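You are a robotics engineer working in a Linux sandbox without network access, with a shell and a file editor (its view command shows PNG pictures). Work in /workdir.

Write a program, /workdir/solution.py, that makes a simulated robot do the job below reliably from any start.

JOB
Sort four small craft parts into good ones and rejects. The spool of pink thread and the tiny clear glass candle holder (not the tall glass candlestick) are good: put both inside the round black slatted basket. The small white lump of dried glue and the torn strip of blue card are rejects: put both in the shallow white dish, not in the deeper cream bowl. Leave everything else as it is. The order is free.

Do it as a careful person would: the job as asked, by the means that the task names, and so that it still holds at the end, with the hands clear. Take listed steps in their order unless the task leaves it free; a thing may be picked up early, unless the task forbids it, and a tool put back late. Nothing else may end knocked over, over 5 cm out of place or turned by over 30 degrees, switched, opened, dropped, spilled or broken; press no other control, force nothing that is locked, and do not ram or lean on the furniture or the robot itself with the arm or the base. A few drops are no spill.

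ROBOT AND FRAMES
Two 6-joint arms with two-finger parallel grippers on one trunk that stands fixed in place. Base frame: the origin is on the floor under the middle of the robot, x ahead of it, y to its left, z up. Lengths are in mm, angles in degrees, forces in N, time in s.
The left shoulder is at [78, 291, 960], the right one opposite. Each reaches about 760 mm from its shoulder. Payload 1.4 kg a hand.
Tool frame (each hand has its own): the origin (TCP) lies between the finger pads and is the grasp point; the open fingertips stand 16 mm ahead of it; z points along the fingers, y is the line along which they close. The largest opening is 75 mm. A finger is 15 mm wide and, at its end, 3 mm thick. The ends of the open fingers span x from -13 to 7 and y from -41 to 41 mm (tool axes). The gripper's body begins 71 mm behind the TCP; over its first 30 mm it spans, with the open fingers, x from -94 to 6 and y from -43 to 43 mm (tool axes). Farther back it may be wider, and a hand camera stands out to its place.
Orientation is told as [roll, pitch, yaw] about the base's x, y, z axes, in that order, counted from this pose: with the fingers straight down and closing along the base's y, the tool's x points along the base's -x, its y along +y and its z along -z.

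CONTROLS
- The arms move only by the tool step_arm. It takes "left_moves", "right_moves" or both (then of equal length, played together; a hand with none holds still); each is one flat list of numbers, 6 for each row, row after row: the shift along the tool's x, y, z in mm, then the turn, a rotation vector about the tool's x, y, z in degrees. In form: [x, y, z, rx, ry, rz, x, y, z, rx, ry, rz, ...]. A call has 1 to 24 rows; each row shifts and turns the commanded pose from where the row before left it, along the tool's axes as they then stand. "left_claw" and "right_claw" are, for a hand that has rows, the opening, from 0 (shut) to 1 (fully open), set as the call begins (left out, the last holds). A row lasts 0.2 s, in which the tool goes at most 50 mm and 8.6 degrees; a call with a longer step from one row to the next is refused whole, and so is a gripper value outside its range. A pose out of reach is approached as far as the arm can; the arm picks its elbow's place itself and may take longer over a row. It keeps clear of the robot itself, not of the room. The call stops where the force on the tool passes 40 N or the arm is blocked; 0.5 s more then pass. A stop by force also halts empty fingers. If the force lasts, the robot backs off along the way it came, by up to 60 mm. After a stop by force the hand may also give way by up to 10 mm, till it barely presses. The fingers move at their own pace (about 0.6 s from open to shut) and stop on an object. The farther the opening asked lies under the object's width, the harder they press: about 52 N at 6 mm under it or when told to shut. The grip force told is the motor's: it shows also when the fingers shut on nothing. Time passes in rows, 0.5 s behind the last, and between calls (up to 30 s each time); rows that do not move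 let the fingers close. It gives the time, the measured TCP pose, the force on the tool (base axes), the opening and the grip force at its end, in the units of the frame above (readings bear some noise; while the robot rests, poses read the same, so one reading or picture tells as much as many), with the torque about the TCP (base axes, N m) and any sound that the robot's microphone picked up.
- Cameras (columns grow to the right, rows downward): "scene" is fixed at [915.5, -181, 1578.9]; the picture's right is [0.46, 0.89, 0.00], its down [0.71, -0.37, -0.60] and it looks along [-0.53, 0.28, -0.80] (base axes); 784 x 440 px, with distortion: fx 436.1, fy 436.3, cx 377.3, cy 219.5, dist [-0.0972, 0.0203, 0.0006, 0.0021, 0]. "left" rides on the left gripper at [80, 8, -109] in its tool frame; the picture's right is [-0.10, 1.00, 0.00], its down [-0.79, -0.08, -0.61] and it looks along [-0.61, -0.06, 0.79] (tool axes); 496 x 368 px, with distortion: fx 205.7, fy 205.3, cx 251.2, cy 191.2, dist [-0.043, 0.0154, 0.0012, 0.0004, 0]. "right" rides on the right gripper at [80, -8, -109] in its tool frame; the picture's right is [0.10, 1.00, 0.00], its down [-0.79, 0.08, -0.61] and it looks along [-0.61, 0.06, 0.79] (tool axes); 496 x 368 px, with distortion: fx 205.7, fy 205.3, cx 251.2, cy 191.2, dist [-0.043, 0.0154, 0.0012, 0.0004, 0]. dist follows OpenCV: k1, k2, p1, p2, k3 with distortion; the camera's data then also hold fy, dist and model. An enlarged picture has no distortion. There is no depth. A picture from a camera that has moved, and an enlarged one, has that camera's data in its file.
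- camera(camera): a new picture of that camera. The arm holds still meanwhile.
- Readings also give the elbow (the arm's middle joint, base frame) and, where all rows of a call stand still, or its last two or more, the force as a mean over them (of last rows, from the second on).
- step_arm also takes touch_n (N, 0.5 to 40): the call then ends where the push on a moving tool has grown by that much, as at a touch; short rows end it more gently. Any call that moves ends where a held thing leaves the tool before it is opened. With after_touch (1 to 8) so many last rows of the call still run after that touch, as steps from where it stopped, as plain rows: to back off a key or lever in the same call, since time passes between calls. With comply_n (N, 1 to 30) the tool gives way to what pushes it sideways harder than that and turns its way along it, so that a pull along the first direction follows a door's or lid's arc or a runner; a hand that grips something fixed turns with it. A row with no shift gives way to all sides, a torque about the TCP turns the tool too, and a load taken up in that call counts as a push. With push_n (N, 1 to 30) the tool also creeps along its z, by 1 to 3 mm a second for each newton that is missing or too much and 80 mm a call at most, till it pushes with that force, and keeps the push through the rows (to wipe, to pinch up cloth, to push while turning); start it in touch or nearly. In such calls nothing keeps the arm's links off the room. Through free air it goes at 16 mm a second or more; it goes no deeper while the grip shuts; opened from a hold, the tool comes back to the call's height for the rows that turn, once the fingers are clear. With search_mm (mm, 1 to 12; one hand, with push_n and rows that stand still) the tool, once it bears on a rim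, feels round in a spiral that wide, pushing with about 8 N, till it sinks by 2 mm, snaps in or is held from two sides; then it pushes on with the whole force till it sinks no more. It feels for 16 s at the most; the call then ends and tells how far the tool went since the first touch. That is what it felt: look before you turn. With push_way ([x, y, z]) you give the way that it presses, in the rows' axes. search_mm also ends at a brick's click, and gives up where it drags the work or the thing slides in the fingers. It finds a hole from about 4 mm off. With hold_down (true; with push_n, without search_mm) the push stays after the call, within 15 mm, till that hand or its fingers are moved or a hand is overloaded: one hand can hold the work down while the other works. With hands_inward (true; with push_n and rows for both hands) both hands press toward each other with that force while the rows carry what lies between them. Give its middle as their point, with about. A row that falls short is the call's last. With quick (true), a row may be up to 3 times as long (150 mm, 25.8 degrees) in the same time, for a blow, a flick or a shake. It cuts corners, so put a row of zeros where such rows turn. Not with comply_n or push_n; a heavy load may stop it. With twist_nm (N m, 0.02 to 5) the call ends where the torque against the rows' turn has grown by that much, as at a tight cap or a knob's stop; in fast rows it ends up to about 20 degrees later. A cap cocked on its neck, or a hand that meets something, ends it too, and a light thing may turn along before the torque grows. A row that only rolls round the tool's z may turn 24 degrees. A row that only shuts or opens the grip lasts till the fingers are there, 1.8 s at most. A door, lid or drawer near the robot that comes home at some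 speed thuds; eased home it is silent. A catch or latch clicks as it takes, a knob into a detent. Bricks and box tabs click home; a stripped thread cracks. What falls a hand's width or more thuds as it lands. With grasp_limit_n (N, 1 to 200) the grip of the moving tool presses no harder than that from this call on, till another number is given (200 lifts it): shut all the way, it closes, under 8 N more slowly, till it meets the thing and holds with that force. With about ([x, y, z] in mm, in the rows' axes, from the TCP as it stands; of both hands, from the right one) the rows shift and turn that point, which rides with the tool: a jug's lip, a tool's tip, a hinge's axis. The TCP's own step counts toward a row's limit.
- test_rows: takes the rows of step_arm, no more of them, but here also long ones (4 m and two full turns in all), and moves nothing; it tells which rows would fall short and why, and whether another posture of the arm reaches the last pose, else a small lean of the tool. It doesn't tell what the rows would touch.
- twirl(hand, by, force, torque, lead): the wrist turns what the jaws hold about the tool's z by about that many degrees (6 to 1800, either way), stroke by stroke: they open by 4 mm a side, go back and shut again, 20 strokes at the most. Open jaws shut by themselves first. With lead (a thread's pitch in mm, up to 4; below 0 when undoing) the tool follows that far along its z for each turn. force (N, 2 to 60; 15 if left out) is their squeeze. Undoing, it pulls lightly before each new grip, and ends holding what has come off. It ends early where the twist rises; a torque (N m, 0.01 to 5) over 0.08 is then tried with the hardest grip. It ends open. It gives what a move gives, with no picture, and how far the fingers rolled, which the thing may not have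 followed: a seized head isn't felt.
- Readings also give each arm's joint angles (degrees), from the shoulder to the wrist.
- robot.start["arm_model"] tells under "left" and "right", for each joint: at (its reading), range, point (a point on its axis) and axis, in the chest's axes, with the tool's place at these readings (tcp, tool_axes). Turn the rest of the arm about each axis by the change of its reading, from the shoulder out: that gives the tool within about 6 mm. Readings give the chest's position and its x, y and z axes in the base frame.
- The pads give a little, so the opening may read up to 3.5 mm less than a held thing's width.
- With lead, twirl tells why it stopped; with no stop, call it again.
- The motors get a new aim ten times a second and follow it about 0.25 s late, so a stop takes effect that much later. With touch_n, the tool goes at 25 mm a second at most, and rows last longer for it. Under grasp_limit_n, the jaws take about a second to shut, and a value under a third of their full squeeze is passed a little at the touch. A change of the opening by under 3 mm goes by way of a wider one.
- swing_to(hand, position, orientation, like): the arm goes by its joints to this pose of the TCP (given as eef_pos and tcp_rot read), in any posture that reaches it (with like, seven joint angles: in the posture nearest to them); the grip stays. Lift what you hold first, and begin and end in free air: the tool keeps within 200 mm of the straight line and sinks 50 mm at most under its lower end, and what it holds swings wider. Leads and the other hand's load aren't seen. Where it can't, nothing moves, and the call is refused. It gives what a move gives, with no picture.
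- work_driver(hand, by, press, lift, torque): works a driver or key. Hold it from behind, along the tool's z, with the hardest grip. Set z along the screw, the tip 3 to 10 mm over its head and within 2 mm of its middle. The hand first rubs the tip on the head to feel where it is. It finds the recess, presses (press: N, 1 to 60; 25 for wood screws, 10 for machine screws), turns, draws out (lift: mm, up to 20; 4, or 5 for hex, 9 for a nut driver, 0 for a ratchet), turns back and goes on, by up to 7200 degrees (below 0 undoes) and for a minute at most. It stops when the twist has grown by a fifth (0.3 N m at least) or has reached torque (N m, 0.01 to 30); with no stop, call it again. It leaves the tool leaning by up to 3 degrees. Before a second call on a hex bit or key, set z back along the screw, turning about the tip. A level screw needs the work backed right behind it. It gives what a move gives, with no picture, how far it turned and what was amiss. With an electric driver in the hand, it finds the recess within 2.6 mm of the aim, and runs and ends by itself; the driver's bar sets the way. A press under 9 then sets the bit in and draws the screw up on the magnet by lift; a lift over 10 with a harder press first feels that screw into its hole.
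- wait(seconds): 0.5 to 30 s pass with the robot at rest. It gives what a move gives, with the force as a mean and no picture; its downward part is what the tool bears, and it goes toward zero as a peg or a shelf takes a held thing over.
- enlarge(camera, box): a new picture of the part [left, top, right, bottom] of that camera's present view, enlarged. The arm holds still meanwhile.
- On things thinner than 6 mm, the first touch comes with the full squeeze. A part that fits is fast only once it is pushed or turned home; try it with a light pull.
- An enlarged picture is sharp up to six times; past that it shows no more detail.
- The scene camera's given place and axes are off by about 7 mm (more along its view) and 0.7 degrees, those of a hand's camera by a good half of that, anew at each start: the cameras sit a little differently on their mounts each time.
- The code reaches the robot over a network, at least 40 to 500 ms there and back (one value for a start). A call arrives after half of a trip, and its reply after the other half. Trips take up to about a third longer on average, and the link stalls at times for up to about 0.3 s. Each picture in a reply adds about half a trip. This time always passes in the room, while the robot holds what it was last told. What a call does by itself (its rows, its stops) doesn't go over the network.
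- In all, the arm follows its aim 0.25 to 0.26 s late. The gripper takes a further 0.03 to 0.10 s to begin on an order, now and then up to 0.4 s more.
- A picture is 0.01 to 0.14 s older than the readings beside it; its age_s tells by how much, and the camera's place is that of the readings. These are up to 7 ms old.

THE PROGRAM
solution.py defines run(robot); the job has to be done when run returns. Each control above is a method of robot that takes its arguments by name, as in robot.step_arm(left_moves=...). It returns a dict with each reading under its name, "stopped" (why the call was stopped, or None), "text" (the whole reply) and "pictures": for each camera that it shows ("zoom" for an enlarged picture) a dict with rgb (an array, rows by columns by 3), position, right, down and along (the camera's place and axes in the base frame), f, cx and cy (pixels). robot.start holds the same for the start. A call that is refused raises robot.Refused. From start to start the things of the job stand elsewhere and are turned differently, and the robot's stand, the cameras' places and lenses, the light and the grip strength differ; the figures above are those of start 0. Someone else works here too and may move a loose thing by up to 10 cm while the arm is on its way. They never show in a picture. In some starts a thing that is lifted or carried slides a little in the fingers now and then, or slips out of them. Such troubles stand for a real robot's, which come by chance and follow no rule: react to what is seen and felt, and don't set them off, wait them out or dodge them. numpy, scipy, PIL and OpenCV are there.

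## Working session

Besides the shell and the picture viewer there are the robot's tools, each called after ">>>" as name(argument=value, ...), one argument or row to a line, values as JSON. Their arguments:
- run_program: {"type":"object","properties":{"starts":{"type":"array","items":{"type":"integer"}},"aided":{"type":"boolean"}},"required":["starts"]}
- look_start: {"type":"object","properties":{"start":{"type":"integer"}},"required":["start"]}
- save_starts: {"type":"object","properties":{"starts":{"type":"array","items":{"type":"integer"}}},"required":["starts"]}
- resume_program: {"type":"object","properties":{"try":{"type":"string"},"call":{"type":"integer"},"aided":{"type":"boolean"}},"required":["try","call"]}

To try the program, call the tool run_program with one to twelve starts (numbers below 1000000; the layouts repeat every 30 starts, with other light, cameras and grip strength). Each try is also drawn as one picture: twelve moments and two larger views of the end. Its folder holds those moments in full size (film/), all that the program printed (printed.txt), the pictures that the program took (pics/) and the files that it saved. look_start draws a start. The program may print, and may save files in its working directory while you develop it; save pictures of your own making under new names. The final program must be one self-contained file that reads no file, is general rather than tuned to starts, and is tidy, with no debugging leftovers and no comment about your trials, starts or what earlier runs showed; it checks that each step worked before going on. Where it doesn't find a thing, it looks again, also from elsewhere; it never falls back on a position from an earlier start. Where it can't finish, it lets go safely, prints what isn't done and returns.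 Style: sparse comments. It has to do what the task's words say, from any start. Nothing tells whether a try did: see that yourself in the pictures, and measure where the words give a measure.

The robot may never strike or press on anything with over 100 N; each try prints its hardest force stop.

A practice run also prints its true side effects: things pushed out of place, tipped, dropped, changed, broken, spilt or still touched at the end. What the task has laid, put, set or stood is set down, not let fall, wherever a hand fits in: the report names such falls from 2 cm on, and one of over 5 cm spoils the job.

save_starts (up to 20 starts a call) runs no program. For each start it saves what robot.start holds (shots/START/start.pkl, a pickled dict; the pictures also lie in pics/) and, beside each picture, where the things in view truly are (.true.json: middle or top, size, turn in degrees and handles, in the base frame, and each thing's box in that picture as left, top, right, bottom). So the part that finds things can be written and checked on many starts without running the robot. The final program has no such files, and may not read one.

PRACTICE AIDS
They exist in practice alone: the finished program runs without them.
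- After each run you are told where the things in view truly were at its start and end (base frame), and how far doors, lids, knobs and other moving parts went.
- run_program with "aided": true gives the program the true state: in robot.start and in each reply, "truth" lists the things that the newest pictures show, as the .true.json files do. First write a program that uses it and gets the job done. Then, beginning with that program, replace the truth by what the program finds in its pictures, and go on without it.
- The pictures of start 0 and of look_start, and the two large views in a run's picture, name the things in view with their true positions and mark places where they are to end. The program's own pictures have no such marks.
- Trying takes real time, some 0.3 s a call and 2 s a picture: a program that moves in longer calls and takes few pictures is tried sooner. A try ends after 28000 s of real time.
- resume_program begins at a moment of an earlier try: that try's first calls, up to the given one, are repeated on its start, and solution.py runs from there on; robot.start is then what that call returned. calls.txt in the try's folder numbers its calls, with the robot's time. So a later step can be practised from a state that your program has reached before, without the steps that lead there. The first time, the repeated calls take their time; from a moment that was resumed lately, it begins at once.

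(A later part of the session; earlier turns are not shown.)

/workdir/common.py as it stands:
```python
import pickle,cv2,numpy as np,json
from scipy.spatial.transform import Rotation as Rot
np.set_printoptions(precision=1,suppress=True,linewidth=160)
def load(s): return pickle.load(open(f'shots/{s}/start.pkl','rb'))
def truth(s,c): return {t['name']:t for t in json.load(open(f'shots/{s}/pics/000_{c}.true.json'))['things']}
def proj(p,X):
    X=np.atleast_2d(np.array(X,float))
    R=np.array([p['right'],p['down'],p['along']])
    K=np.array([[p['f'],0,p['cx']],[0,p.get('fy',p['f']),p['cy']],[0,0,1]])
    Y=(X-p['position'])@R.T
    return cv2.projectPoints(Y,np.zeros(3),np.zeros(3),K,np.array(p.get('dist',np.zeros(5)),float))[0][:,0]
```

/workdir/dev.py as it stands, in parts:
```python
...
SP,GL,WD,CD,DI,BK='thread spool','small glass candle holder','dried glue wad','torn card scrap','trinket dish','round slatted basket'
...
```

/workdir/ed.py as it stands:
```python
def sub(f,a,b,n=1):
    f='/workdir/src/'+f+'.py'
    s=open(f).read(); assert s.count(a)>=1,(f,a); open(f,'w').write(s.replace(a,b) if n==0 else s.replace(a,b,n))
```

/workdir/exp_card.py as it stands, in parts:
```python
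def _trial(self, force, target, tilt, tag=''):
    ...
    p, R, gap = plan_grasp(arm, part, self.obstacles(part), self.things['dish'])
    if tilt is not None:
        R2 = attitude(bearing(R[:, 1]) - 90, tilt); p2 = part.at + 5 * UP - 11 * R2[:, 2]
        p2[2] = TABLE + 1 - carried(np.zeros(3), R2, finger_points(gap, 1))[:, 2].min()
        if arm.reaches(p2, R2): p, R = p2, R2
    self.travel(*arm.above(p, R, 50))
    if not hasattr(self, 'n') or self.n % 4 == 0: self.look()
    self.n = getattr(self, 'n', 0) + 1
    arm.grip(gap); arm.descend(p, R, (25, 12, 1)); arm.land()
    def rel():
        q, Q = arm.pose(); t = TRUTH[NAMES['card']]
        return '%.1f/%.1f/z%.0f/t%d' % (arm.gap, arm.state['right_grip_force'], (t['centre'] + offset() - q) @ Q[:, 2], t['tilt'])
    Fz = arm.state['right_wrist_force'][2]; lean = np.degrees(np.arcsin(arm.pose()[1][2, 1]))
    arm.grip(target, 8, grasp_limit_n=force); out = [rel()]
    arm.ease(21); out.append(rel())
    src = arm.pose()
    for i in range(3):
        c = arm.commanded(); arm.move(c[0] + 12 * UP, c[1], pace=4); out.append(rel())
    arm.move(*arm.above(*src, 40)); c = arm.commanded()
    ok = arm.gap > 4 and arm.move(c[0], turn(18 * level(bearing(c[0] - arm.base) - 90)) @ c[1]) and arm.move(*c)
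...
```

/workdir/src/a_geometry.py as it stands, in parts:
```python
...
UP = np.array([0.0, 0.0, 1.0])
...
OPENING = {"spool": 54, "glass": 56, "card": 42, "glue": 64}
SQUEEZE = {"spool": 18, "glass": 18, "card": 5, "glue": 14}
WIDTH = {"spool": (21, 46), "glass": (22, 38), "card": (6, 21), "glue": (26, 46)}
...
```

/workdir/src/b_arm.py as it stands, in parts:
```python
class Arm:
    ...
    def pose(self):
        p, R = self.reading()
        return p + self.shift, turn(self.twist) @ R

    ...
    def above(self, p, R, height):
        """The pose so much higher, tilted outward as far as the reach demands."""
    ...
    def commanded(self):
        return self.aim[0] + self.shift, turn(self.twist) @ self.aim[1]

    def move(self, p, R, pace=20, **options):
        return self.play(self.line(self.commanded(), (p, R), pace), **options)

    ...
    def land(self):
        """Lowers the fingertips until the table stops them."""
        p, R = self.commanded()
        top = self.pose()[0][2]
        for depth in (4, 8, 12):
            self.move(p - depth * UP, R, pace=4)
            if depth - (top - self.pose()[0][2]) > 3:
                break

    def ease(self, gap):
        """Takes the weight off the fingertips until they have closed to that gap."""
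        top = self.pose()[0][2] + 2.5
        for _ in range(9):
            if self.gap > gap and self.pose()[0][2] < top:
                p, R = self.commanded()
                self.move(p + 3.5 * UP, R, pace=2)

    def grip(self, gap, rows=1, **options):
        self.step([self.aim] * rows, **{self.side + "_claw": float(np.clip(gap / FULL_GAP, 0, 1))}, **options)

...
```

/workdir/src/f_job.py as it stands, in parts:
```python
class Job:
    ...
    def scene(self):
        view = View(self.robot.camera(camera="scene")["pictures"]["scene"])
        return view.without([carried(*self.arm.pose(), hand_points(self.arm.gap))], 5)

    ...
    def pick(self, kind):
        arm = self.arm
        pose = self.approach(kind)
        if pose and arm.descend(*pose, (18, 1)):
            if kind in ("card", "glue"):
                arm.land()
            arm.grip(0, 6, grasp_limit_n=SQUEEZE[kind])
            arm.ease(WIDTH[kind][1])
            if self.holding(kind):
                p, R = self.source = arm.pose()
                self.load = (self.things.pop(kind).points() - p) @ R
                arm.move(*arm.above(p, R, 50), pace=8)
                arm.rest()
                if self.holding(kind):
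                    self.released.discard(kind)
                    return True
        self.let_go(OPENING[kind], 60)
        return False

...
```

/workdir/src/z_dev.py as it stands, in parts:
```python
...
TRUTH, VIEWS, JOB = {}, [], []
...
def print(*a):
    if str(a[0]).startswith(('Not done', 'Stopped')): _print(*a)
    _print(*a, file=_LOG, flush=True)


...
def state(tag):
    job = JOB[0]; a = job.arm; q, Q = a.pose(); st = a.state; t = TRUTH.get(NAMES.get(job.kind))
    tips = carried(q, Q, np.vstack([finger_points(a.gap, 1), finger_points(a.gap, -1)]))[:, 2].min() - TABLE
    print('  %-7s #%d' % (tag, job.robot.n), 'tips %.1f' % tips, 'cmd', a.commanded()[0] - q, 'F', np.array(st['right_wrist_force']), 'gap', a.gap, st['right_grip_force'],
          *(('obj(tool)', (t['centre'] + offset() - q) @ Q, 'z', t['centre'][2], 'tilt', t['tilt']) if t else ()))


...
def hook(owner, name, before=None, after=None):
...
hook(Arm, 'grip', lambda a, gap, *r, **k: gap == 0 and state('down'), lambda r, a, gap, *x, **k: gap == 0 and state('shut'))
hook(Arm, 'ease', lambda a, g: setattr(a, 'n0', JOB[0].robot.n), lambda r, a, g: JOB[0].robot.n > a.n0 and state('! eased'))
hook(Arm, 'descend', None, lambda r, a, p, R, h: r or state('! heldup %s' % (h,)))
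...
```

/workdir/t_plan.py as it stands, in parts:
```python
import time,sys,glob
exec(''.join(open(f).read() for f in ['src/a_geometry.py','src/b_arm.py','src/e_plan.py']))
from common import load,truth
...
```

```bash
cd /workdir; for s in 0 24 27; do echo == $s; grep -E "^T |STOP.*force" runs/019_start$s/dev.txt | cut -c1-170; done
```

```text
== 0
T f2 to0 tilt19 lean0.0 Fz5.3 LOST 0.0/40.0/z5/t0 0.0/40.0/z5/t0 0.0/39.9/z6/t0 0.0/40.0/z12/t0 0.0/40.6/z23/t0 0.0/40.3/z36/t0
T f3 to0 tilt20 lean0.2 Fz3.2 OK   16.8/6.9/z7/t3 16.8/6.9/z7/t3 16.8/7.2/z8/t3 16.6/6.0/z8/t3 16.6/5.8/z8/t3 16.6/6.1/z8/t6
T f5 to15 tilt19 lean0.5 Fz2.8 OK   17.0/6.4/z8/t0 17.0/6.4/z8/t0 17.0/6.6/z8/t1 17.0/6.7/z8/t2 17.0/6.4/z8/t2 17.0/6.2/z8/t1
T f5 to0 tilt20 lean0.2 Fz3.9 OK   17.0/5.8/z8/t2 17.0/5.8/z8/t2 17.0/6.7/z8/t2 17.0/6.2/z9/t3 17.0/6.3/z9/t3 17.0/5.7/z8/t2
T f9 to15 tilt20 lean0.1 Fz4.6 OK   16.8/9.9/z8/t2 16.8/9.9/z8/t2 16.8/9.8/z8/t2 16.8/9.2/z9/t3 16.8/9.8/z9/t3 16.8/9.6/z8/t2
  STOP call 113 stopped in row 4 (right hand): the force on the tool passed its limit at 40 N (the readings are from after the stop); the commanded pose is now the measur
T f9 to0 tilt20 lean0.2 Fz2.5 LOST 16.0/6.1/z9/t0 16.0/6.1/z9/t0 16.2/6.4/z10/t0 0.0/1.0/z22/t0 0.0/0.5/z23/t0 0.0/0.5/z37/t0
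T f2 to0 tilt20 lean0.2 Fz5.7 OK   16.0/5.5/z9/t0 16.0/5.5/z9/t0 16.0/5.6/z9/t0 14.7/2.4/z11/t0 14.5/1.9/z11/t1 14.5/1.8/z12/t2
T f3 to0 tilt20 lean-0.0 Fz2.3 OK   16.4/5.1/z9/t0 16.4/5.1/z9/t0 16.0/3.6/z10/t1 16.0/3.3/z10/t1 16.0/3.1/z11/t1 16.0/2.7/z10/t1
T f5 to15 tilt20 lean-0.1 Fz4.8 OK   15.8/4.2/z9/t0 15.8/4.2/z9/t0 15.8/4.0/z10/t0 15.5/3.7/z11/t1 15.5/3.3/z11/t1 15.5/2.9/z10/t2
T f5 to0 tilt20 lean0.3 Fz4.6 OK   16.8/6.0/z8/t2 16.8/6.0/z8/t2 16.8/5.9/z8/t2 16.6/5.2/z9/t4 16.6/5.0/z9/t4 16.6/5.0/z8/t6
T f9 to15 tilt20 lean-0.2 Fz3.8 OK   17.0/8.1/z8/t1 17.0/8.1/z8/t1 17.0/6.9/z9/t1 17.0/7.4/z8/t3 17.0/7.6/z9/t3 17.0/7.4/z8/t1
T f9 to0 tilt20 lean0.3 Fz4.8 OK   16.6/7.5/z8/t3 16.6/7.5/z8/t3 16.6/7.6/z9/t3 16.4/6.8/z9/t3 16.4/6.5/z10/t3 16.4/7.1/z9/t5
T f2 to0 tilt20 lean0.4 Fz3.4 OK   16.8/5.3/z9/t2 16.8/5.3/z9/t2 16.8/5.1/z9/t2 16.8/5.3/z10/t2 16.8/5.5/z10/t2 16.8/4.9/z10/t3
T f3 to0 tilt20 lean-0.1 Fz2.8 OK   16.8/6.2/z8/t2 16.8/6.2/z8/t2 16.8/6.3/z8/t2 16.6/4.9/z10/t6 16.6/5.2/z10/t6 16.6/5.4/z9/t5
== 24
T f2 to0 tilt29 lean-0.1 Fz4.4 OK   17.3/6.0/z7/t4 17.3/6.0/z7/t4 17.3/6.6/z8/t4 17.3/6.4/z8/t4 17.3/5.8/z8/t4 17.3/6.2/z8/t4
T f3 to0 tilt29 lean-0.1 Fz3.4 OK   17.7/7.0/z9/t3 17.7/7.0/z9/t3 17.7/7.5/z10/t3 17.7/7.4/z10/t4 17.7/7.6/z11/t4 17.3/6.8/z9/t3
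T f5 to15 tilt29 lean0.1 Fz2.6 LOST 15.3/2.6/z11/t0 15.3/2.6/z11/t0 15.3/2.5/z12/t0 15.3/3.0/z13/t0 15.3/3.5/z13/t1 14.6/0.1/z52/t0
T f5 to0 tilt35 lean0.1 Fz3.7 OK   17.0/7.1/z9/t2 17.0/7.1/z9/t2 17.0/7.0/z10/t2 17.0/7.2/z10/t3 17.0/7.3/z10/t3 17.0/7.1/z9/t3
  STOP call 91 stopped in row 2 (right hand): the force on the tool passed its limit at 40 N (the readings are from after the stop); the commanded pose is now the measure
T f9 to15 tilt35 lean-0.0 Fz4.2 OK   16.0/5.7/z11/t0 16.0/5.7/z11/t0 15.6/5.1/z11/t0 15.6/5.5/z11/t1 15.6/5.2/z11/t1 15.6/5.1/z10/t1
T f9 to0 tilt35 lean0.2 Fz4.0 OK   16.7/12.5/z10/t5 16.7/12.5/z10/t5 16.7/12.1/z10/t5 16.7/12.2/z10/t5 16.7/12.7/z10/t5 16.7/13.1/z10/t5
T f2 to0 tilt34 lean-0.2 Fz1.5 OK   17.0/6.7/z9/t9 17.0/6.7/z9/t9 17.0/6.0/z10/t9 17.0/6.9/z9/t9 17.0/6.4/z9/t9 17.0/6.7/z9/t9
T f3 to0 tilt35 lean0.2 Fz6.3 OK   16.7/6.2/z10/t5 16.7/6.2/z10/t5 16.7/6.2/z10/t5 16.7/5.9/z10/t5 16.7/6.2/z11/t6 16.7/6.2/z10/t6
T f5 to15 tilt34 lean-0.0 Fz4.9 OK   16.0/4.3/z13/t0 16.0/4.3/z13/t0 16.0/4.1/z13/t0 16.0/3.5/z14/t0 16.0/3.2/z14/t0 16.0/3.1/z13/t3
T f5 to0 tilt34 lean0.1 Fz4.1 OK   17.0/7.1/z12/t1 17.0/7.1/z12/t1 17.0/7.1/z13/t1 17.0/7.4/z13/t1 17.0/7.5/z12/t2 17.0/6.9/z12/t2
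T f9 to15 tilt34 lean0.1 Fz4.2 OK   16.3/9.8/z12/t4 16.3/9.8/z12/t4 16.3/9.8/z12/t4 16.3/10.1/z13/t4 16.3/9.5/z13/t4 16.3/9.7/z12/t4
T f9 to0 tilt35 lean0.2 Fz3.6 OK   16.7/7.6/z12/t3 16.7/7.6/z12/t3 16.7/7.6/z12/t3 16.7/7.3/z12/t4 16.7/7.0/z12/t4 16.3/6.8/z12/t4
T f2 to0 tilt35 lean-0.0 Fz2.2 OK   16.3/5.3/z11/t7 16.3/5.3/z11/t7 16.3/5.1/z11/t7 16.3/5.2/z12/t7 16.3/4.5/z11/t7 16.0/2.5/z12/t13
T f3 to0 tilt35 lean-0.2 Fz2.6 OK   17.0/6.8/z11/t1 17.0/6.8/z11/t1 17.0/7.0/z11/t1 17.0/7.3/z12/t1 17.0/6.7/z11/t2 16.7/4.5/z13/t5
T f5 to15 tilt34 lean-0.2 Fz2.8 LOST 16.7/7.6/z11/t3 16.7/7.6/z11/t3 16.7/6.8/z12/t3 16.7/7.5/z12/t3 16.7/7.4/z11/t3 16.0/0.0/z37/t0
T f5 to0 tilt34 lean0.0 Fz4.4 LOST 16.7/9.6/z12/t4 16.7/9.6/z12/t4 16.7/9.6/z12/t4 16.7/9.9/z12/t4 16.7/9.4/z12/t4 0.0/0.0/z40/t0
T f9 to15 tilt35 lean0.0 Fz4.4 OK   16.7/12.8/z11/t2 16.7/12.8/z11/t2 16.7/12.7/z11/t3 16.7/12.6/z12/t3 16.7/12.2/z11/t4 16.7/12.5/z11/t3
T f9 to0 tilt35 lean0.0 Fz3.4 OK   17.0/12.6/z10/t5 17.0/12.6/z10/t5 16.7/12.9/z11/t5 16.7/12.4/z11/t5 16.7/12.4/z10/t6 16.7/12.9/z10/t5
== 27
T f2 to0 tilt20 lean-0.1 Fz3.4 OK   16.6/5.7/z11/t3 16.6/5.7/z11/t3 16.6/5.8/z12/t3 16.6/5.6/z12/t5 16.6/5.8/z12/t5 16.6/5.9/z12/t3
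T f3 to0 tilt19 lean0.1 Fz3.3 OK   17.2/3.6/z11/t0 17.2/3.6/z11/t0 17.2/3.6/z12/t0 17.2/3.0/z12/t1 17.2/3.3/z12/t1 17.2/3.5/z12/t1
T f5 to15 tilt19 lean-0.2 Fz3.3 OK   16.8/3.9/z12/t2 16.8/3.9/z12/t2 16.8/4.1/z12/t2 16.8/4.4/z13/t1 16.6/3.1/z14/t4 16.6/3.0/z12/t6
T f5 to0 tilt19 lean0.4 Fz4.9 OK   17.0/6.2/z10/t2 17.0/6.2/z10/t2 17.0/6.2/z11/t2 17.0/6.5/z12/t1 17.0/6.3/z12/t1 17.0/6.4/z11/t2
T f9 to15 tilt19 lean0.0 Fz4.4 OK   16.8/7.0/z10/t2 16.8/7.0/z10/t2 16.8/6.9/z11/t3 16.8/7.0/z11/t4 16.8/7.0/z12/t4 16.8/6.9/z11/t2
T f9 to0 tilt19 lean-0.4 Fz3.4 OK   17.0/5.3/z11/t2 17.0/5.3/z11/t2 17.0/5.7/z11/t3 16.0/6.6/z13/t9 16.4/8.1/z12/t9 15.6/5.4/z12/t12
T f2 to0 tilt19 lean0.2 Fz4.2 OK   17.6/1.3/z11/t1 17.6/1.3/z11/t1 17.6/1.8/z11/t1 17.6/1.6/z11/t3 17.6/1.4/z12/t3 17.4/1.7/z11/t1
T f3 to0 tilt19 lean0.0 Fz4.4 OK   16.8/5.4/z11/t2 16.8/5.4/z11/t2 16.8/6.4/z12/t2 16.8/5.7/z12/t4 16.6/5.4/z11/t4 16.6/5.3/z11/t2
T f5 to15 tilt19 lean0.0 Fz3.5 OK   16.0/7.5/z11/t8 16.0/7.5/z11/t8 16.0/7.3/z12/t8 16.0/7.6/z13/t10 16.0/7.5/z13/t10 16.0/7.0/z11/t8
T f5 to0 tilt19 lean0.1 Fz3.8 OK   17.0/6.2/z11/t2 17.0/6.2/z11/t2 16.8/6.1/z11/t2 16.8/5.8/z11/t3 16.8/6.6/z11/t3 17.2/2.8/z10/t1
T f9 to15 tilt19 lean-0.1 Fz4.7 OK   16.8/9.2/z11/t1 16.8/9.2/z11/t1 16.8/9.1/z12/t1 16.8/7.8/z11/t2 16.8/8.8/z12/t3 16.8/8.2/z11/t0
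T f9 to0 tilt20 lean-0.4 Fz2.9 OK   16.0/9.9/z12/t5 16.0/9.9/z12/t5 16.2/9.8/z12/t6 16.0/9.9/z12/t7 16.0/9.9/z13/t7 16.0/9.9/z11/t4
T f2 to0 tilt20 lean0.5 Fz4.7 OK   16.8/5.4/z11/t4 16.8/5.4/z11/t4 16.8/6.3/z12/t4 16.8/5.2/z12/t6 16.8/5.7/z12/t6 17.0/2.9/z12/t5
T f3 to0 tilt20 lean0.1 Fz3.8 OK   16.4/7.2/z12/t4 16.4/7.2/z12/t4 16.4/7.2/z13/t4 16.4/7.0/z12/t5 16.4/7.4/z13/t6 16.4/6.7/z12/t4
T f5 to15 tilt20 lean-0.5 Fz4.5 OK   17.4/4.2/z11/t1 17.4/4.2/z11/t1 17.2/3.7/z12/t1 17.2/4.2/z12/t1 17.2/4.0/z12/t1 17.2/3.7/z12/t5
T f5 to0 tilt20 lean-0.0 Fz5.0 OK   17.2/4.3/z12/t2 17.2/4.3/z12/t2 17.2/4.0/z12/t2 17.2/4.3/z12/t1 17.2/4.2/z13/t1 17.2/3.5/z12/t2
T f9 to15 tilt20 lean-0.4 Fz5.0 OK   16.4/12.6/z12/t1 16.4/12.6/z12/t1 16.4/12.5/z13/t1 16.0/9.8/z14/t7 16.0/9.3/z14/t8 16.0/8.9/z12/t6
T f9 to0 tilt20 lean0.2 Fz3.6 OK   16.6/6.3/z12/t2 16.6/6.3/z12/t2 16.6/7.1/z12/t2 16.4/5.9/z12/t5 16.4/5.8/z13/t6 16.4/5.7/z12/t3
```

```bash
cd /workdir && sed -n 105,116p runs/019_start0/calls.txt | tr '\n' ';'; echo; grep -B3 -A3 "STOP.*force" runs/019_start0/dev.txt | cut -c1-230; grep -B3 -A3 "STOP.*force" runs/019_start24/dev.txt | cut -c1-230; python3 - <<'E'
from common import truth
import numpy as np
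from dev import SP,GL,WD,CD,DI,BK
for s in range(30):
    T={}
    for c in('scene','left','right'): T.update(truth(s,c))
    r=np.array(T['ring light']['centre']); d=lambda n:(np.array(T[n]['centre'])-r)[:2].sum()*.7071+373
    print(s,'card %d yaw-rel %d'%(d(CD),(T[CD]['yaw']+45+90)%180-90),'wad %d glass %d spool %d'%(d(WD),d(GL),d(SP)),end=' | ' if s%2==0 else '\n')
E
```

```text
105 157.8 s step_arm;106 158.7 s step_arm;107 160.1 s step_arm;108 161.1 s step_arm;109 162.1 s step_arm;110 163.1 s step_arm;111 166.9 s step_arm;112 168.3 s step_arm;113 169.9 s step_arm;114 171.4 s step_arm;115 172.2 s step_arm;116 175.8 s step_arm;
  down    #110 tips -0.0 cmd [ 1.8 -2.5 -8. ] F [-0.9 -1.6  2.5] gap 41.8 0.1 obj(tool) [-2.3 -0.4  9.8] z 759.0 tilt 0
  shut    #111 tips 0.3 cmd [-2.2 -2.7 -8.4] F [0.5 0.1 3.2] gap 16.0 6.1 obj(tool) [ 0.1 -1.   9.4] z 759.0 tilt 0
  MOVED torn card scrap [518.0, -98.0, 759.0] [514.0, -99.0, 759.0] call 113
  STOP call 113 stopped in row 4 (right hand): the force on the tool passed its limit at 40 N (the readings are from after the stop); the commanded pose is now the measured one
T f9 to0 tilt20 lean0.2 Fz2.5 LOST 16.0/6.1/z9/t0 16.0/6.1/z9/t0 16.2/6.4/z10/t0 0.0/1.0/z22/t0 0.0/0.5/z23/t0 0.0/0.5/z37/t0
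  plan tilt 18 yaw 7 roll 22 gap 42 r 502 skew 0
  down    #125 tips -0.4 cmd [ -2.1   2.4 -11. ] F [-0.3 -0.6  5.7] gap 42.0 0.1 obj(tool) [-1.7  0.4  9.2] z 759.0 tilt 0
  plan tilt 34 yaw 2 roll 3 gap 42 r 605 skew 0
  look #84 ['basket', 'dish'] twist [-0.3 -2.9 -2.7] shift [-9.   7.5  7. ] mounts 1
  MOVED torn card scrap [618.0, -81.0, 759.0] [621.0, -86.0, 759.0] call 91
  STOP call 91 stopped in row 2 (right hand): the force on the tool passed its limit at 40 N (the readings are from after the stop); the commanded pose is now the measured one
  MOVED torn card scrap [621.0, -86.0, 759.0] [617.0, -87.0, 759.0] call 92
  MOVED torn card scrap [617.0, -87.0, 759.0] [615.0, -88.0, 768.0] call 93
  MOVED torn card scrap [615.0, -88.0, 768.0] [615.0, -88.0, 779.0] call 94
0 card 71 yaw-rel -82 wad 81 glass 59 spool 113 | 1 card 54 yaw-rel 37 wad 52 glass 108 spool 39
2 card 23 yaw-rel 22 wad 119 glass 129 spool 237 | 3 card 100 yaw-rel 11 wad 26 glass 153 spool 69
4 card 108 yaw-rel 87 wad 138 glass 54 spool 73 | 5 card 54 yaw-rel 54 wad 20 glass 225 spool 62
6 card 71 yaw-rel 19 wad 75 glass 66 spool 128 | 7 card 119 yaw-rel 75 wad 141 glass 132 spool 72
8 card 97 yaw-rel 88 wad 61 glass 59 spool 71 | 9 card 40 yaw-rel -80 wad 30 glass 117 spool 115
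10 card 84 yaw-rel 21 wad 46 glass 162 spool 138 | 11 card 37 yaw-rel 69 wad 49 glass 119 spool 199
12 card 39 yaw-rel 69 wad 137 glass 154 spool 82 | 13 card 63 yaw-rel -79 wad 153 glass 97 spool 41
14 card 89 yaw-rel 25 wad 119 glass 137 spool 197 | 15 card 13 yaw-rel 7 wad 85 glass 136 spool 146
16 card 15 yaw-rel 5 wad 35 glass 219 spool 115 | 17 card 113 yaw-rel -63 wad 76 glass 200 spool 109
18 card 26 yaw-rel -32 wad 128 glass 130 spool 39 | 19 card 32 yaw-rel 47 wad 60 glass 101 spool 94
20 card 67 yaw-rel -66 wad 35 glass 146 spool 172 | 21 card 55 yaw-rel -63 wad 111 glass 87 spool 261
22 card 72 yaw-rel -9 wad 51 glass 115 spool 198 | 23 card 61 yaw-rel -31 wad 51 glass 184 spool 138
24 card 107 yaw-rel 60 wad 141 glass 88 spool 222 | 25 card 190 yaw-rel 89 wad 108 glass 259 spool 18
26 card 61 yaw-rel -4 wad 154 glass 117 spool 25 | 27 card 52 yaw-rel 3 wad 73 glass 25 spool 136
28 card 124 yaw-rel 87 wad 34 glass 106 spool 54 | 29 card 69 yaw-rel 14 wad 97 glass 156 spool 113
```

```bash
cd /workdir && python3 - <<'E'
from ed import sub
sub('a_geometry','"card": 5, "glue": 14}','"card": 3, "glue": 14}')
s=open('src/b_arm.py').read()
a=s.index('    def ease(self, gap):'); b=s.index('    def grip(self, gap')
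s=s[:a]+'''    def settle(self, gap, force):
        """Lands the fingertips and narrows them to the gap, lifting them off the table if it holds them back."""
        self.land()
        self.grip(gap, 7, grasp_limit_n=force)
        if self.gap > gap + 1.5:
            top = self.pose()[0][2] + 2.5
            for _ in range(9):
                if self.gap > gap + 1.5 and self.pose()[0][2] < top:
                    p, R = self.commanded()
                    self.move(p + 3.5 * UP, R, pace=2)
            self.land()

'''+s[b:]
s=s.replace('''        top = self.pose()[0][2]
        for depth in (4, 8, 12):
            self.move(p - depth * UP, R, pace=4)
            if depth - (top - self.pose()[0][2]) > 3:
                break
''','''        for depth in range(4, 33, 4):
            before = self.pose()[0][2]
            self.move(p - depth * UP, R, pace=4)
            now = self.pose()[0][2]
            if before - now < 1.5 and now - (p[2] - depth) > 7:
                break
''')
open('src/b_arm.py','w').write(s)
sub('f_job','''                arm.land()
            arm.grip(0, 6, grasp_limit_n=SQUEEZE[kind])
            arm.ease(WIDTH[kind][1])
''','''                arm.settle(WIDTH[kind][1] + 2, SQUEEZE[kind])
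            arm.grip(0, 7, grasp_limit_n=SQUEEZE[kind])
''')
sub('f_job','arm.move(*arm.above(p, R, 50), pace=8)','arm.move(*arm.above(p, R, 50), pace=4)')
sub('z_dev',"hook(Arm, 'ease', lambda a, g: setattr(a, 'n0', JOB[0].robot.n), lambda r, a, g: JOB[0].robot.n > a.n0 and state('! eased'))","hook(Arm, 'settle', lambda a, *g: setattr(a, 'n0', 0), lambda r, a, *g: a.n0 > 1 and state('! eased'))\nhook(Arm, 'land', None, lambda r, a: (setattr(a, 'n0', a.n0 + 1), state('landed')))")
E
ls runs/018_start19/pics | head -8; python3 - <<'E'
import cv2,glob,numpy as np
a=cv2.imread(sorted(glob.glob('runs/018_start19/pics/*scene.png'))[0])
b=cv2.imread(sorted(glob.glob('runs/017_start19/pics/*scene.png'))[4])
cv2.imwrite('o.png',np.hstack([a,b]))
E
```

```text
000_left.json
000_left.png
000_right.json
000_right.png
000_scene.json
000_scene.png
001_scene.json
001_scene.png
```

View /workdir/o.png

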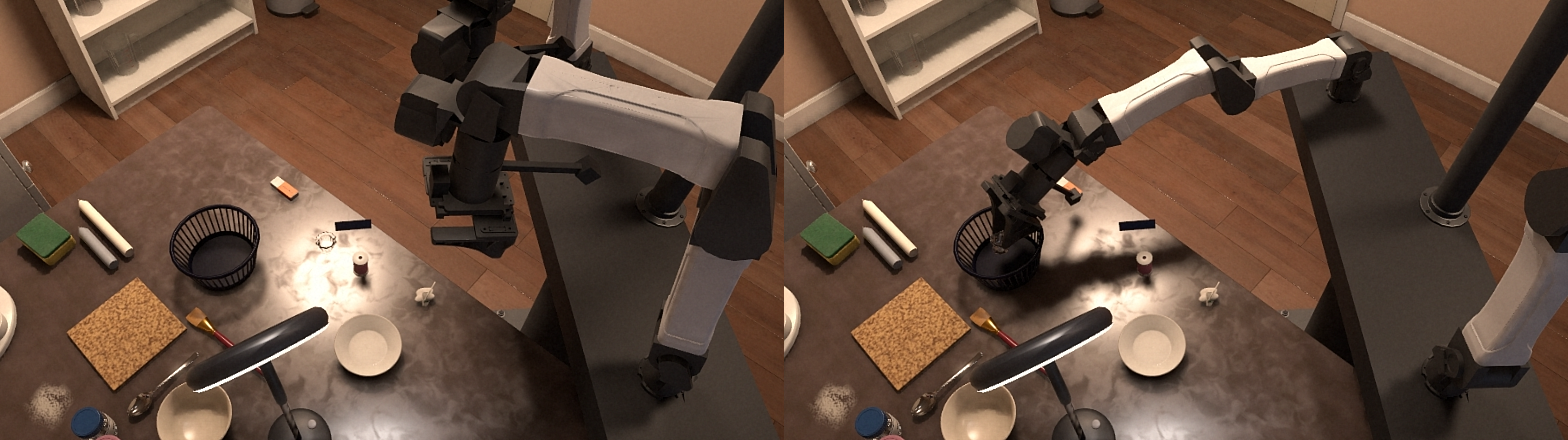

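```bash
cd /workdir && ls && wc -l src/*.py && cat src/a_geometry.py src/b_arm.py
```

```text
__pycache__
a1.py
brief.py
build.py
c_glass_down.png
c_glass_hover.png
c_glass_zoom.png
c_glue_down.png
c_glue_hover.png
c_glue_zoom.png
calib.py
common.py
crops.py
dev.py
downpics.py
ed.py
endpics.py
exp_card.py
exp_wad.py
fing.py
fitwad.py
lay.py
lay2.py
lib.py
mont.py
o.png
o1.png
o2.png
o_glass.png
o_glue.png
pics
prof.py
reg.pkl
runs
shots
show.py
solution.py
src
start0
summ.py
t.py
t_cont.py
t_find.py
t_fit.py
t_in.py
t_part.py
t_plan.py
t_reg.py
t_reg0.py
t_shape.py
v
v1.py
v2.py
v3.py
v4.py
v5.py
v6.py
v7.py
v8.py
w_card.png
w_glass.png
w_glue.png
w_spool.png
  160 src/a_geometry.py
  167 src/b_arm.py
  232 src/c_view.py
   39 src/d_find.py
  143 src/d_parts.py
  110 src/e_plan.py
  304 src/f_job.py
  132 src/z_dev.py
 1287 total
"""Sorts four craft parts: spool and candle holder into the basket, glue lump and card into the dish."""
import copy

import cv2
import numpy as np
from scipy.optimize import least_squares
from scipy.spatial.transform import Rotation

TABLE = 750.0
UP = np.array([0.0, 0.0, 1.0])
DOWN = np.diag([-1.0, 1.0, -1.0])

GOALS = {"glass": "basket", "spool": "basket", "card": "dish", "glue": "dish"}
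SIGNS = {"glass": "busy", "spool": "pink", "card": "blue", "glue": "pale"}
LEAST_SCORE = {"glass": 0.52, "spool": 0.6, "card": 0.62, "glue": 0.69}
LEAST_AREA = {"glass": 200, "spool": 130, "card": 300, "glue": 350}
OPENING = {"spool": 54, "glass": 56, "card": 42, "glue": 64}
SQUEEZE = {"spool": 18, "glass": 18, "card": 3, "glue": 14}
WIDTH = {"spool": (21, 46), "glass": (22, 38), "card": (6, 21), "glue": (26, 46)}
REACH = {"part": 780, "dish": 750, "basket": 850}

# Grip height on the part and its place ahead of the TCP, each for a near and a far goal.
GRIP_AT = {"spool": ((32, 40), (2, 4)), "glass": ((23, 28), (2, 7)), "card": ((5, 5), (11, 11)), "glue": ((5, 5), (10, 10))}

# Container walls as (radius, height) of foot and rim, and their half thickness.
WALLS = {"basket": ((59.5, 4.0), (77.0, 72.7), 3.3), "dish": ((32.0, 5.0), (54.0, 23.0), 1.0)}

UPPER_ARM, FOREARM, WRIST, HAND, HAND_OFFSET, SHOULDER_OFFSET = 264.0, 252.2, 73.8, 166.7, 44.0, 20.0
ELBOW_ZERO = 13.8
FULL_GAP = 75.0
CAMERA = np.array([80.0, -8.0, -109.0])
TRUNK_FRONT, TRUNK_TOP = 196.0, 880.0
SCALE = 1.5


def turn(degrees):
    return Rotation.from_rotvec(degrees, degrees=True).as_matrix()


def rotvec(matrix):
    return Rotation.from_matrix(matrix).as_rotvec(degrees=True)


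def attitude(heading, tilt, lean=0.0):
    """Tool axes with the fingers tilted from straight down toward the heading, and leant to its left."""
    angles = np.stack(np.broadcast_arrays(heading, lean, -np.asarray(tilt)), -1)
    return Rotation.from_euler("ZXY", angles, degrees=True).as_matrix() @ DOWN


def level(degrees):
    a = np.radians(degrees)
    return np.stack([np.cos(a), np.sin(a), 0 * a], -1)


def bearing(v):
    return np.degrees(np.arctan2(v[..., 1], v[..., 0]))


def wrap(angle, period=360):
    return (angle + period / 2) % period - period / 2


def norm(v):
    return np.linalg.norm(v, axis=-1)


def grid(*axes):
    return [a.ravel().astype(float) for a in np.meshgrid(*axes, indexing="ij")]


def alike(a, b):
    return norm(a[0] - b[0]) < 20 and norm(rotvec(a[1] @ b[1].T)) < 14


def carried(p, R, points):
    return p[..., None, :] + points @ np.swapaxes(R, -1, -2)


def revolve(profile, n=24):
    return np.vstack([r * level(np.arange(n) * 360 / n) + z * UP for r, z in profile])


def lay(spool):
    return spool[:, [2, 0, 1]] + [-21.5, 0, 14]


BALL = revolve([(0.5, -0.87), (0.87, -0.5), (1, 0), (0.87, 0.5), (0.5, 0.87), (0, 1)], 10)
SPOOL = [revolve([(r, low), (r, high)]) for r, low, high in ((12.5, 4, 39), (14, 0, 4), (14, 39, 43))]

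# The glue lump as balls (x, y, z, radius) and strings; it is gripped securely only across its y.
LOBES = np.array([(3, 11, 8, 5), (7.5, -11.5, 6.5, 5), (-6.5, -4.5, 2.5, 8), (-9, 8.5, 4.5, 6),
                  (5.5, 0, 3.5, 9), (-11.5, 1, 3, 5), (-1, -9, 4.5, 4)])
STRINGS = np.array([[(15, -1, 12.5), (-17.5, 18, 20)], [(20, -3.5, 7.5), (2, -4, 18.5)]])

SHAPES = {
    "spool": revolve([(14, 0), (14, 43)]),
    "glass": revolve([(13.5, 0), (16, 28)]),
    "glue": revolve([(12, 0), (17, 6), (10, 16)], 16),
    "card": np.array([(x, y, z) for x in np.linspace(-34.5, 34.5, 7) for y, z in ((-9, 0), (9, 0), (0, 17.5))]),
    "dish": revolve([(32, 0), (54.8, 22.7), (54.1, 24)], 72),
    "basket": revolve([(59.2, 0), (60.4, 12.5), (76.8, 68.2), (77.3, 70.2), (76.3, 72.4), (74.3, 73.2)], 72),
}


class Thing:
    def __init__(self, kind, xy, yaw=0.0, lying=False, floor=0.0, score=1.0):
        self.kind, self.yaw, self.lying, self.score = kind, yaw, lying, score
        self.at = np.array([xy[0], xy[1], TABLE + floor])
        self.shape = lay(SHAPES[kind]) if lying else SHAPES[kind]

    def points(self, body=None):
        return carried(self.at, turn(self.yaw * UP), self.shape if body is None else body)

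    def holds(self, other):
        return norm((other.at - self.at)[:2]) < WALLS[self.kind][1][0] - 6

    def surface(self, points):
        """Height of a container's inside under the points."""
        (r0, z0), (r1, z1), thickness = WALLS[self.kind]
        return TABLE + np.interp(norm((points - self.at)[..., :2]) + 2 * thickness, [r0, r1], [z0, z1])

    def distance(self, points):
        d = points - self.at
        if self.kind in WALLS:
            (r0, z0), (r1, z1), thickness = WALLS[self.kind]
            r, z = np.hypot(d[..., 0], d[..., 1]) - r0, d[..., 2] - z0
            t = np.clip((r * (r1 - r0) + z * (z1 - z0)) / ((r1 - r0) ** 2 + (z1 - z0) ** 2), 0, 1)
            wall = np.hypot(r - t * (r1 - r0), z - t * (z1 - z0))
            beneath = (z < z1 - z0) & (z * (r1 - r0) < r * (z1 - z0)) & (r > 0)
            return np.where(beneath, np.maximum(r - (r1 - r0), -wall), wall) - thickness
        length, radius, height = self.shape.max(0)
        along = np.maximum(np.abs(d @ level(self.yaw)) - (length - radius), 0)
        beside, over = np.hypot(along, d @ level(self.yaw + 90)) - radius, d[..., 2] - height
        return np.where(np.minimum(beside, over) > 0, np.hypot(beside, over), np.maximum(beside, over))


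def finger_points(gap, side):
    points = []
    for s in np.arange(0, 73, 4.8):
        back = max(-5 - 1.15 * s, -94)
        for x in np.linspace(7, back, 2 + int(s // 25)):
            for y in (0, np.interp(s, [0, 26, 56, 72], [3, 7.5, 20, 26])):
                points.append((x, side * (gap / 2 + y), 16 - s))
    return np.array(points)


def body_points(gap):
    return np.column_stack(grid([-94, -45, 7], np.linspace(-1, 1, 7) * max(43, gap / 2 + 26), [-56, -72, -90]))


def hand_points(gap):
    camera = np.column_stack(grid([73, 85, 97], [-18, 2], [-129, -117, -104]))
    stalk = np.column_stack(grid(np.arange(-10, 75, 12), [-8], [-114]))
    wrist = revolve([(32, -120), (36, -170)], 8) - [HAND_OFFSET, 0, 0]
    return np.vstack([finger_points(gap, -1), finger_points(gap, 1), body_points(gap), camera, stalk, wrist])


def clearance(points, obstacles):
    gaps = [thing.distance(points).min(-1) for thing in obstacles]
    return np.min(gaps + [np.full(points.shape[:-2], 1e3)], axis=0)


class Arm:
    """One arm. Poses are given in the frame of the map; `shift` and `twist` lead there from the readings."""

    def __init__(self, robot, side):
        self.robot, self.side, self.state = robot, side, robot.start
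        foot = robot.start["arm_model"][side]["point"][0]
        self.base = np.array(robot.start["chest position"]) + [foot[0], foot[1], 0]
        self.shift, self.twist = np.zeros(3), np.zeros(3)
        self.aim = self.reading()

    def reading(self):
        R = Rotation.from_euler("xyz", self.state[self.side + "_tcp_rot"], degrees=True).as_matrix()
        return np.array(self.state[self.side + "_eef_pos"], float), R @ DOWN

    def pose(self):
        p, R = self.reading()
        return p + self.shift, turn(self.twist) @ R

    @property
    def gap(self):
        return self.state[self.side + "_finger_gap"]

    def as_read(self, p, R):
        return p - self.shift, turn(-self.twist) @ R

    def joints(self, p, R):
        """Swing, shoulder, elbow bend, wrist tilt, yaw and roll for a pose as read, and the arm's stretch."""
        x, y, z = R[..., 0], R[..., 1], R[..., 2]
        w = p - HAND_OFFSET * x - HAND * z - self.base
        swing = bearing(w)
        out, left = level(swing), level(swing + 90)
        tilt = np.arctan2((z * out).sum(-1), -z[..., 2])
        yaw = np.arcsin(np.clip((z * left).sum(-1), -1, 1))
        back = -np.cos(tilt)[..., None] * out - np.sin(tilt)[..., None] * UP
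        roll = np.arctan2((y * back).sum(-1), (x * back).sum(-1))
        r = norm(w[..., :2]) - SHOULDER_OFFSET - WRIST * np.sin(tilt)
        h = w[..., 2] + WRIST * np.cos(tilt)
        stretch = np.hypot(r, h)
        bend = np.arccos(np.clip((stretch ** 2 - UPPER_ARM ** 2 - FOREARM ** 2) / (2 * UPPER_ARM * FOREARM), -1, 1))
        shoulder = np.arctan2(r, h) - np.arctan2(FOREARM * np.sin(bend), UPPER_ARM + FOREARM * np.cos(bend))
        return np.stack([swing, *np.degrees([shoulder, bend, tilt, yaw, roll])], -1), stretch

    def forward(self, q):
        swing, shoulder, bend, tilt, yaw, roll = q
        a, b, c = np.radians([shoulder, shoulder + bend, 180 - tilt])
        r = SHOULDER_OFFSET + UPPER_ARM * np.sin(a) + FOREARM * np.sin(b) + WRIST * np.sin(c)
        h = UPPER_ARM * np.cos(a) + FOREARM * np.cos(b) + WRIST * np.cos(c)
        R = Rotation.from_euler("ZYX", [swing, -tilt, yaw], degrees=True).as_matrix() @ turn(roll * UP) @ DOWN
        return self.base + r * level(swing) + h * UP + R @ [HAND_OFFSET, 0, HAND], R

    def reaches(self, p, R, slack=3.0):
        p, R = self.as_read(p, R)
        q, stretch = self.joints(p, R)
        pitch = 180 - ELBOW_ZERO - q[..., 1] - q[..., 2] - q[..., 3]
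        camera = p + R @ CAMERA
        off_trunk = np.maximum(camera[..., 0] - TRUNK_FRONT, camera[..., 2] - TRUNK_TOP) > 2 * slack
        return ((stretch < 515.5 - slack) & (q[..., 2] < 150) & (np.abs(pitch) < 87 - slack)
                & (np.abs(q[..., 4]) < 80) & (np.abs(q[..., 5]) < 117 - slack) & off_trunk)

    def above(self, p, R, height):
        """The pose so much higher, tilted outward as far as the reach demands."""
        p = p + height * UP
        axis = level(bearing(p - self.base) - 90)
        for extra in np.arange(0, 40, 1.5):
            if self.reaches(p, turn(extra * axis) @ R):
                return p, turn(extra * axis) @ R
        while not self.reaches(p, R) and norm((p - self.base)[:2]) > 300:
            p = p - 5 * level(bearing(p - self.base))
        return p, R

    @staticmethod
    def line(start, end, pace):
        (p0, R0), (p1, R1) = start, end
        w = rotvec(R1 @ R0.T)
        n = int(max(norm(p1 - p0) / pace, norm(w) / 6)) + 1
        return [(p0 + (p1 - p0) * t, turn(w * t) @ R0) for t in np.arange(1, n + 1) / n]

    def arc(self, start, end, pace):
        q0, q1 = (self.joints(*self.as_read(*pose))[0] for pose in (start, end))
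        n = int(1.3 * len(self.line(start, end, pace))) + 1
        poses = [self.forward(q0 + (q1 - q0) * t) for t in np.arange(1, n + 1) / n]
        return [(p + self.shift, turn(self.twist) @ R) for p, R in poses]

    def step(self, poses, **options):
        """One call through the poses as read; false where it ended early."""
        rows = []
        for (p0, R0), (p1, R1) in zip([self.aim] + poses, poses):
            rows += [*(R0.T @ (p1 - p0)), *rotvec(R0.T @ R1)]
        self.state = self.robot.step_arm(**{self.side + "_moves": [float(v) for v in rows]}, **options)
        ended = bool(self.state["stopped"]) or "out of reach" in self.state["text"]
        self.aim = self.reading() if ended or norm(poses[-1][0] - self.reading()[0]) > 35 else poses[-1]
        return not ended

    def play(self, path, **options):
        poses = [self.aim]
        for pose in path:
            poses += self.line(poses[-1], self.as_read(*pose), 45)
        return all(self.step(poses[i:i + 24], **options) for i in range(1, len(poses), 24))

    def commanded(self):
        return self.aim[0] + self.shift, turn(self.twist) @ self.aim[1]

    def move(self, p, R, pace=20, **options):
        return self.play(self.line(self.commanded(), (p, R), pace), **options)

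    def steer(self, p, R, pace=8):
        """Moves to the pose, allowing for the way the soft joints trail their command at present."""
        now, aim = self.pose(), self.commanded()
        lag, twist = aim[0] - now[0], rotvec(aim[1] @ now[1].T)
        target = p + lag * min(1, 22 / (norm(lag) + 1e-6)), turn(twist * min(1, 2 / (norm(twist) + 1e-6))) @ R
        for _ in range(20):
            if not self.reaches(*target, slack=0):
                target = target[0] - level(bearing(p - self.base)), target[1]
        return self.move(*target, pace=pace)

    def descend(self, p, R, heights):
        """Comes down to the pose in stages; false if the hand is held up."""
        for height in heights:
            stage, tolerance = self.above(p, R, height), 2 if height == heights[-1] else 7
            for _ in range(2):
                if not self.steer(*stage):
                    return False
                miss = self.pose()[0] - stage[0]
                if max(norm(miss[:2]), miss[2]) < tolerance:
                    break
            if miss[2] > 9:
                return False
        return True

    def land(self):
        """Lowers the fingertips until the table stops them."""
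        p, R = self.commanded()
        for depth in range(4, 33, 4):
            before = self.pose()[0][2]
            self.move(p - depth * UP, R, pace=4)
            now = self.pose()[0][2]
            if before - now < 1.5 and now - (p[2] - depth) > 7:
                break

    def settle(self, gap, force):
        """Lands the fingertips and narrows them to the gap, lifting them off the table if it holds them back."""
        self.land()
        self.grip(gap, 7, grasp_limit_n=force)
        if self.gap > gap + 1.5:
            top = self.pose()[0][2] + 2.5
            for _ in range(9):
                if self.gap > gap + 1.5 and self.pose()[0][2] < top:
                    p, R = self.commanded()
                    self.move(p + 3.5 * UP, R, pace=2)
            self.land()

    def grip(self, gap, rows=1, **options):
        self.step([self.aim] * rows, **{self.side + "_claw": float(np.clip(gap / FULL_GAP, 0, 1))}, **options)

    def rest(self):
        self.step([self.aim])

    def tucked(self, swing=None):
        swing = self.joints(*self.reading())[0][0] if swing is None else swing
        return self.base + 195 * level(swing) + 35 * UP, attitude(swing, 5)

    def park(self):
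        """Folds the arm and swings it out to the side, clear of the table and of the scene camera's view."""
        folded, aside = self.tucked(), self.tucked(85 * np.sign(self.base[1]))
        self.play(self.arc(self.commanded(), folded, 35) + self.arc(folded, aside, 35))
```

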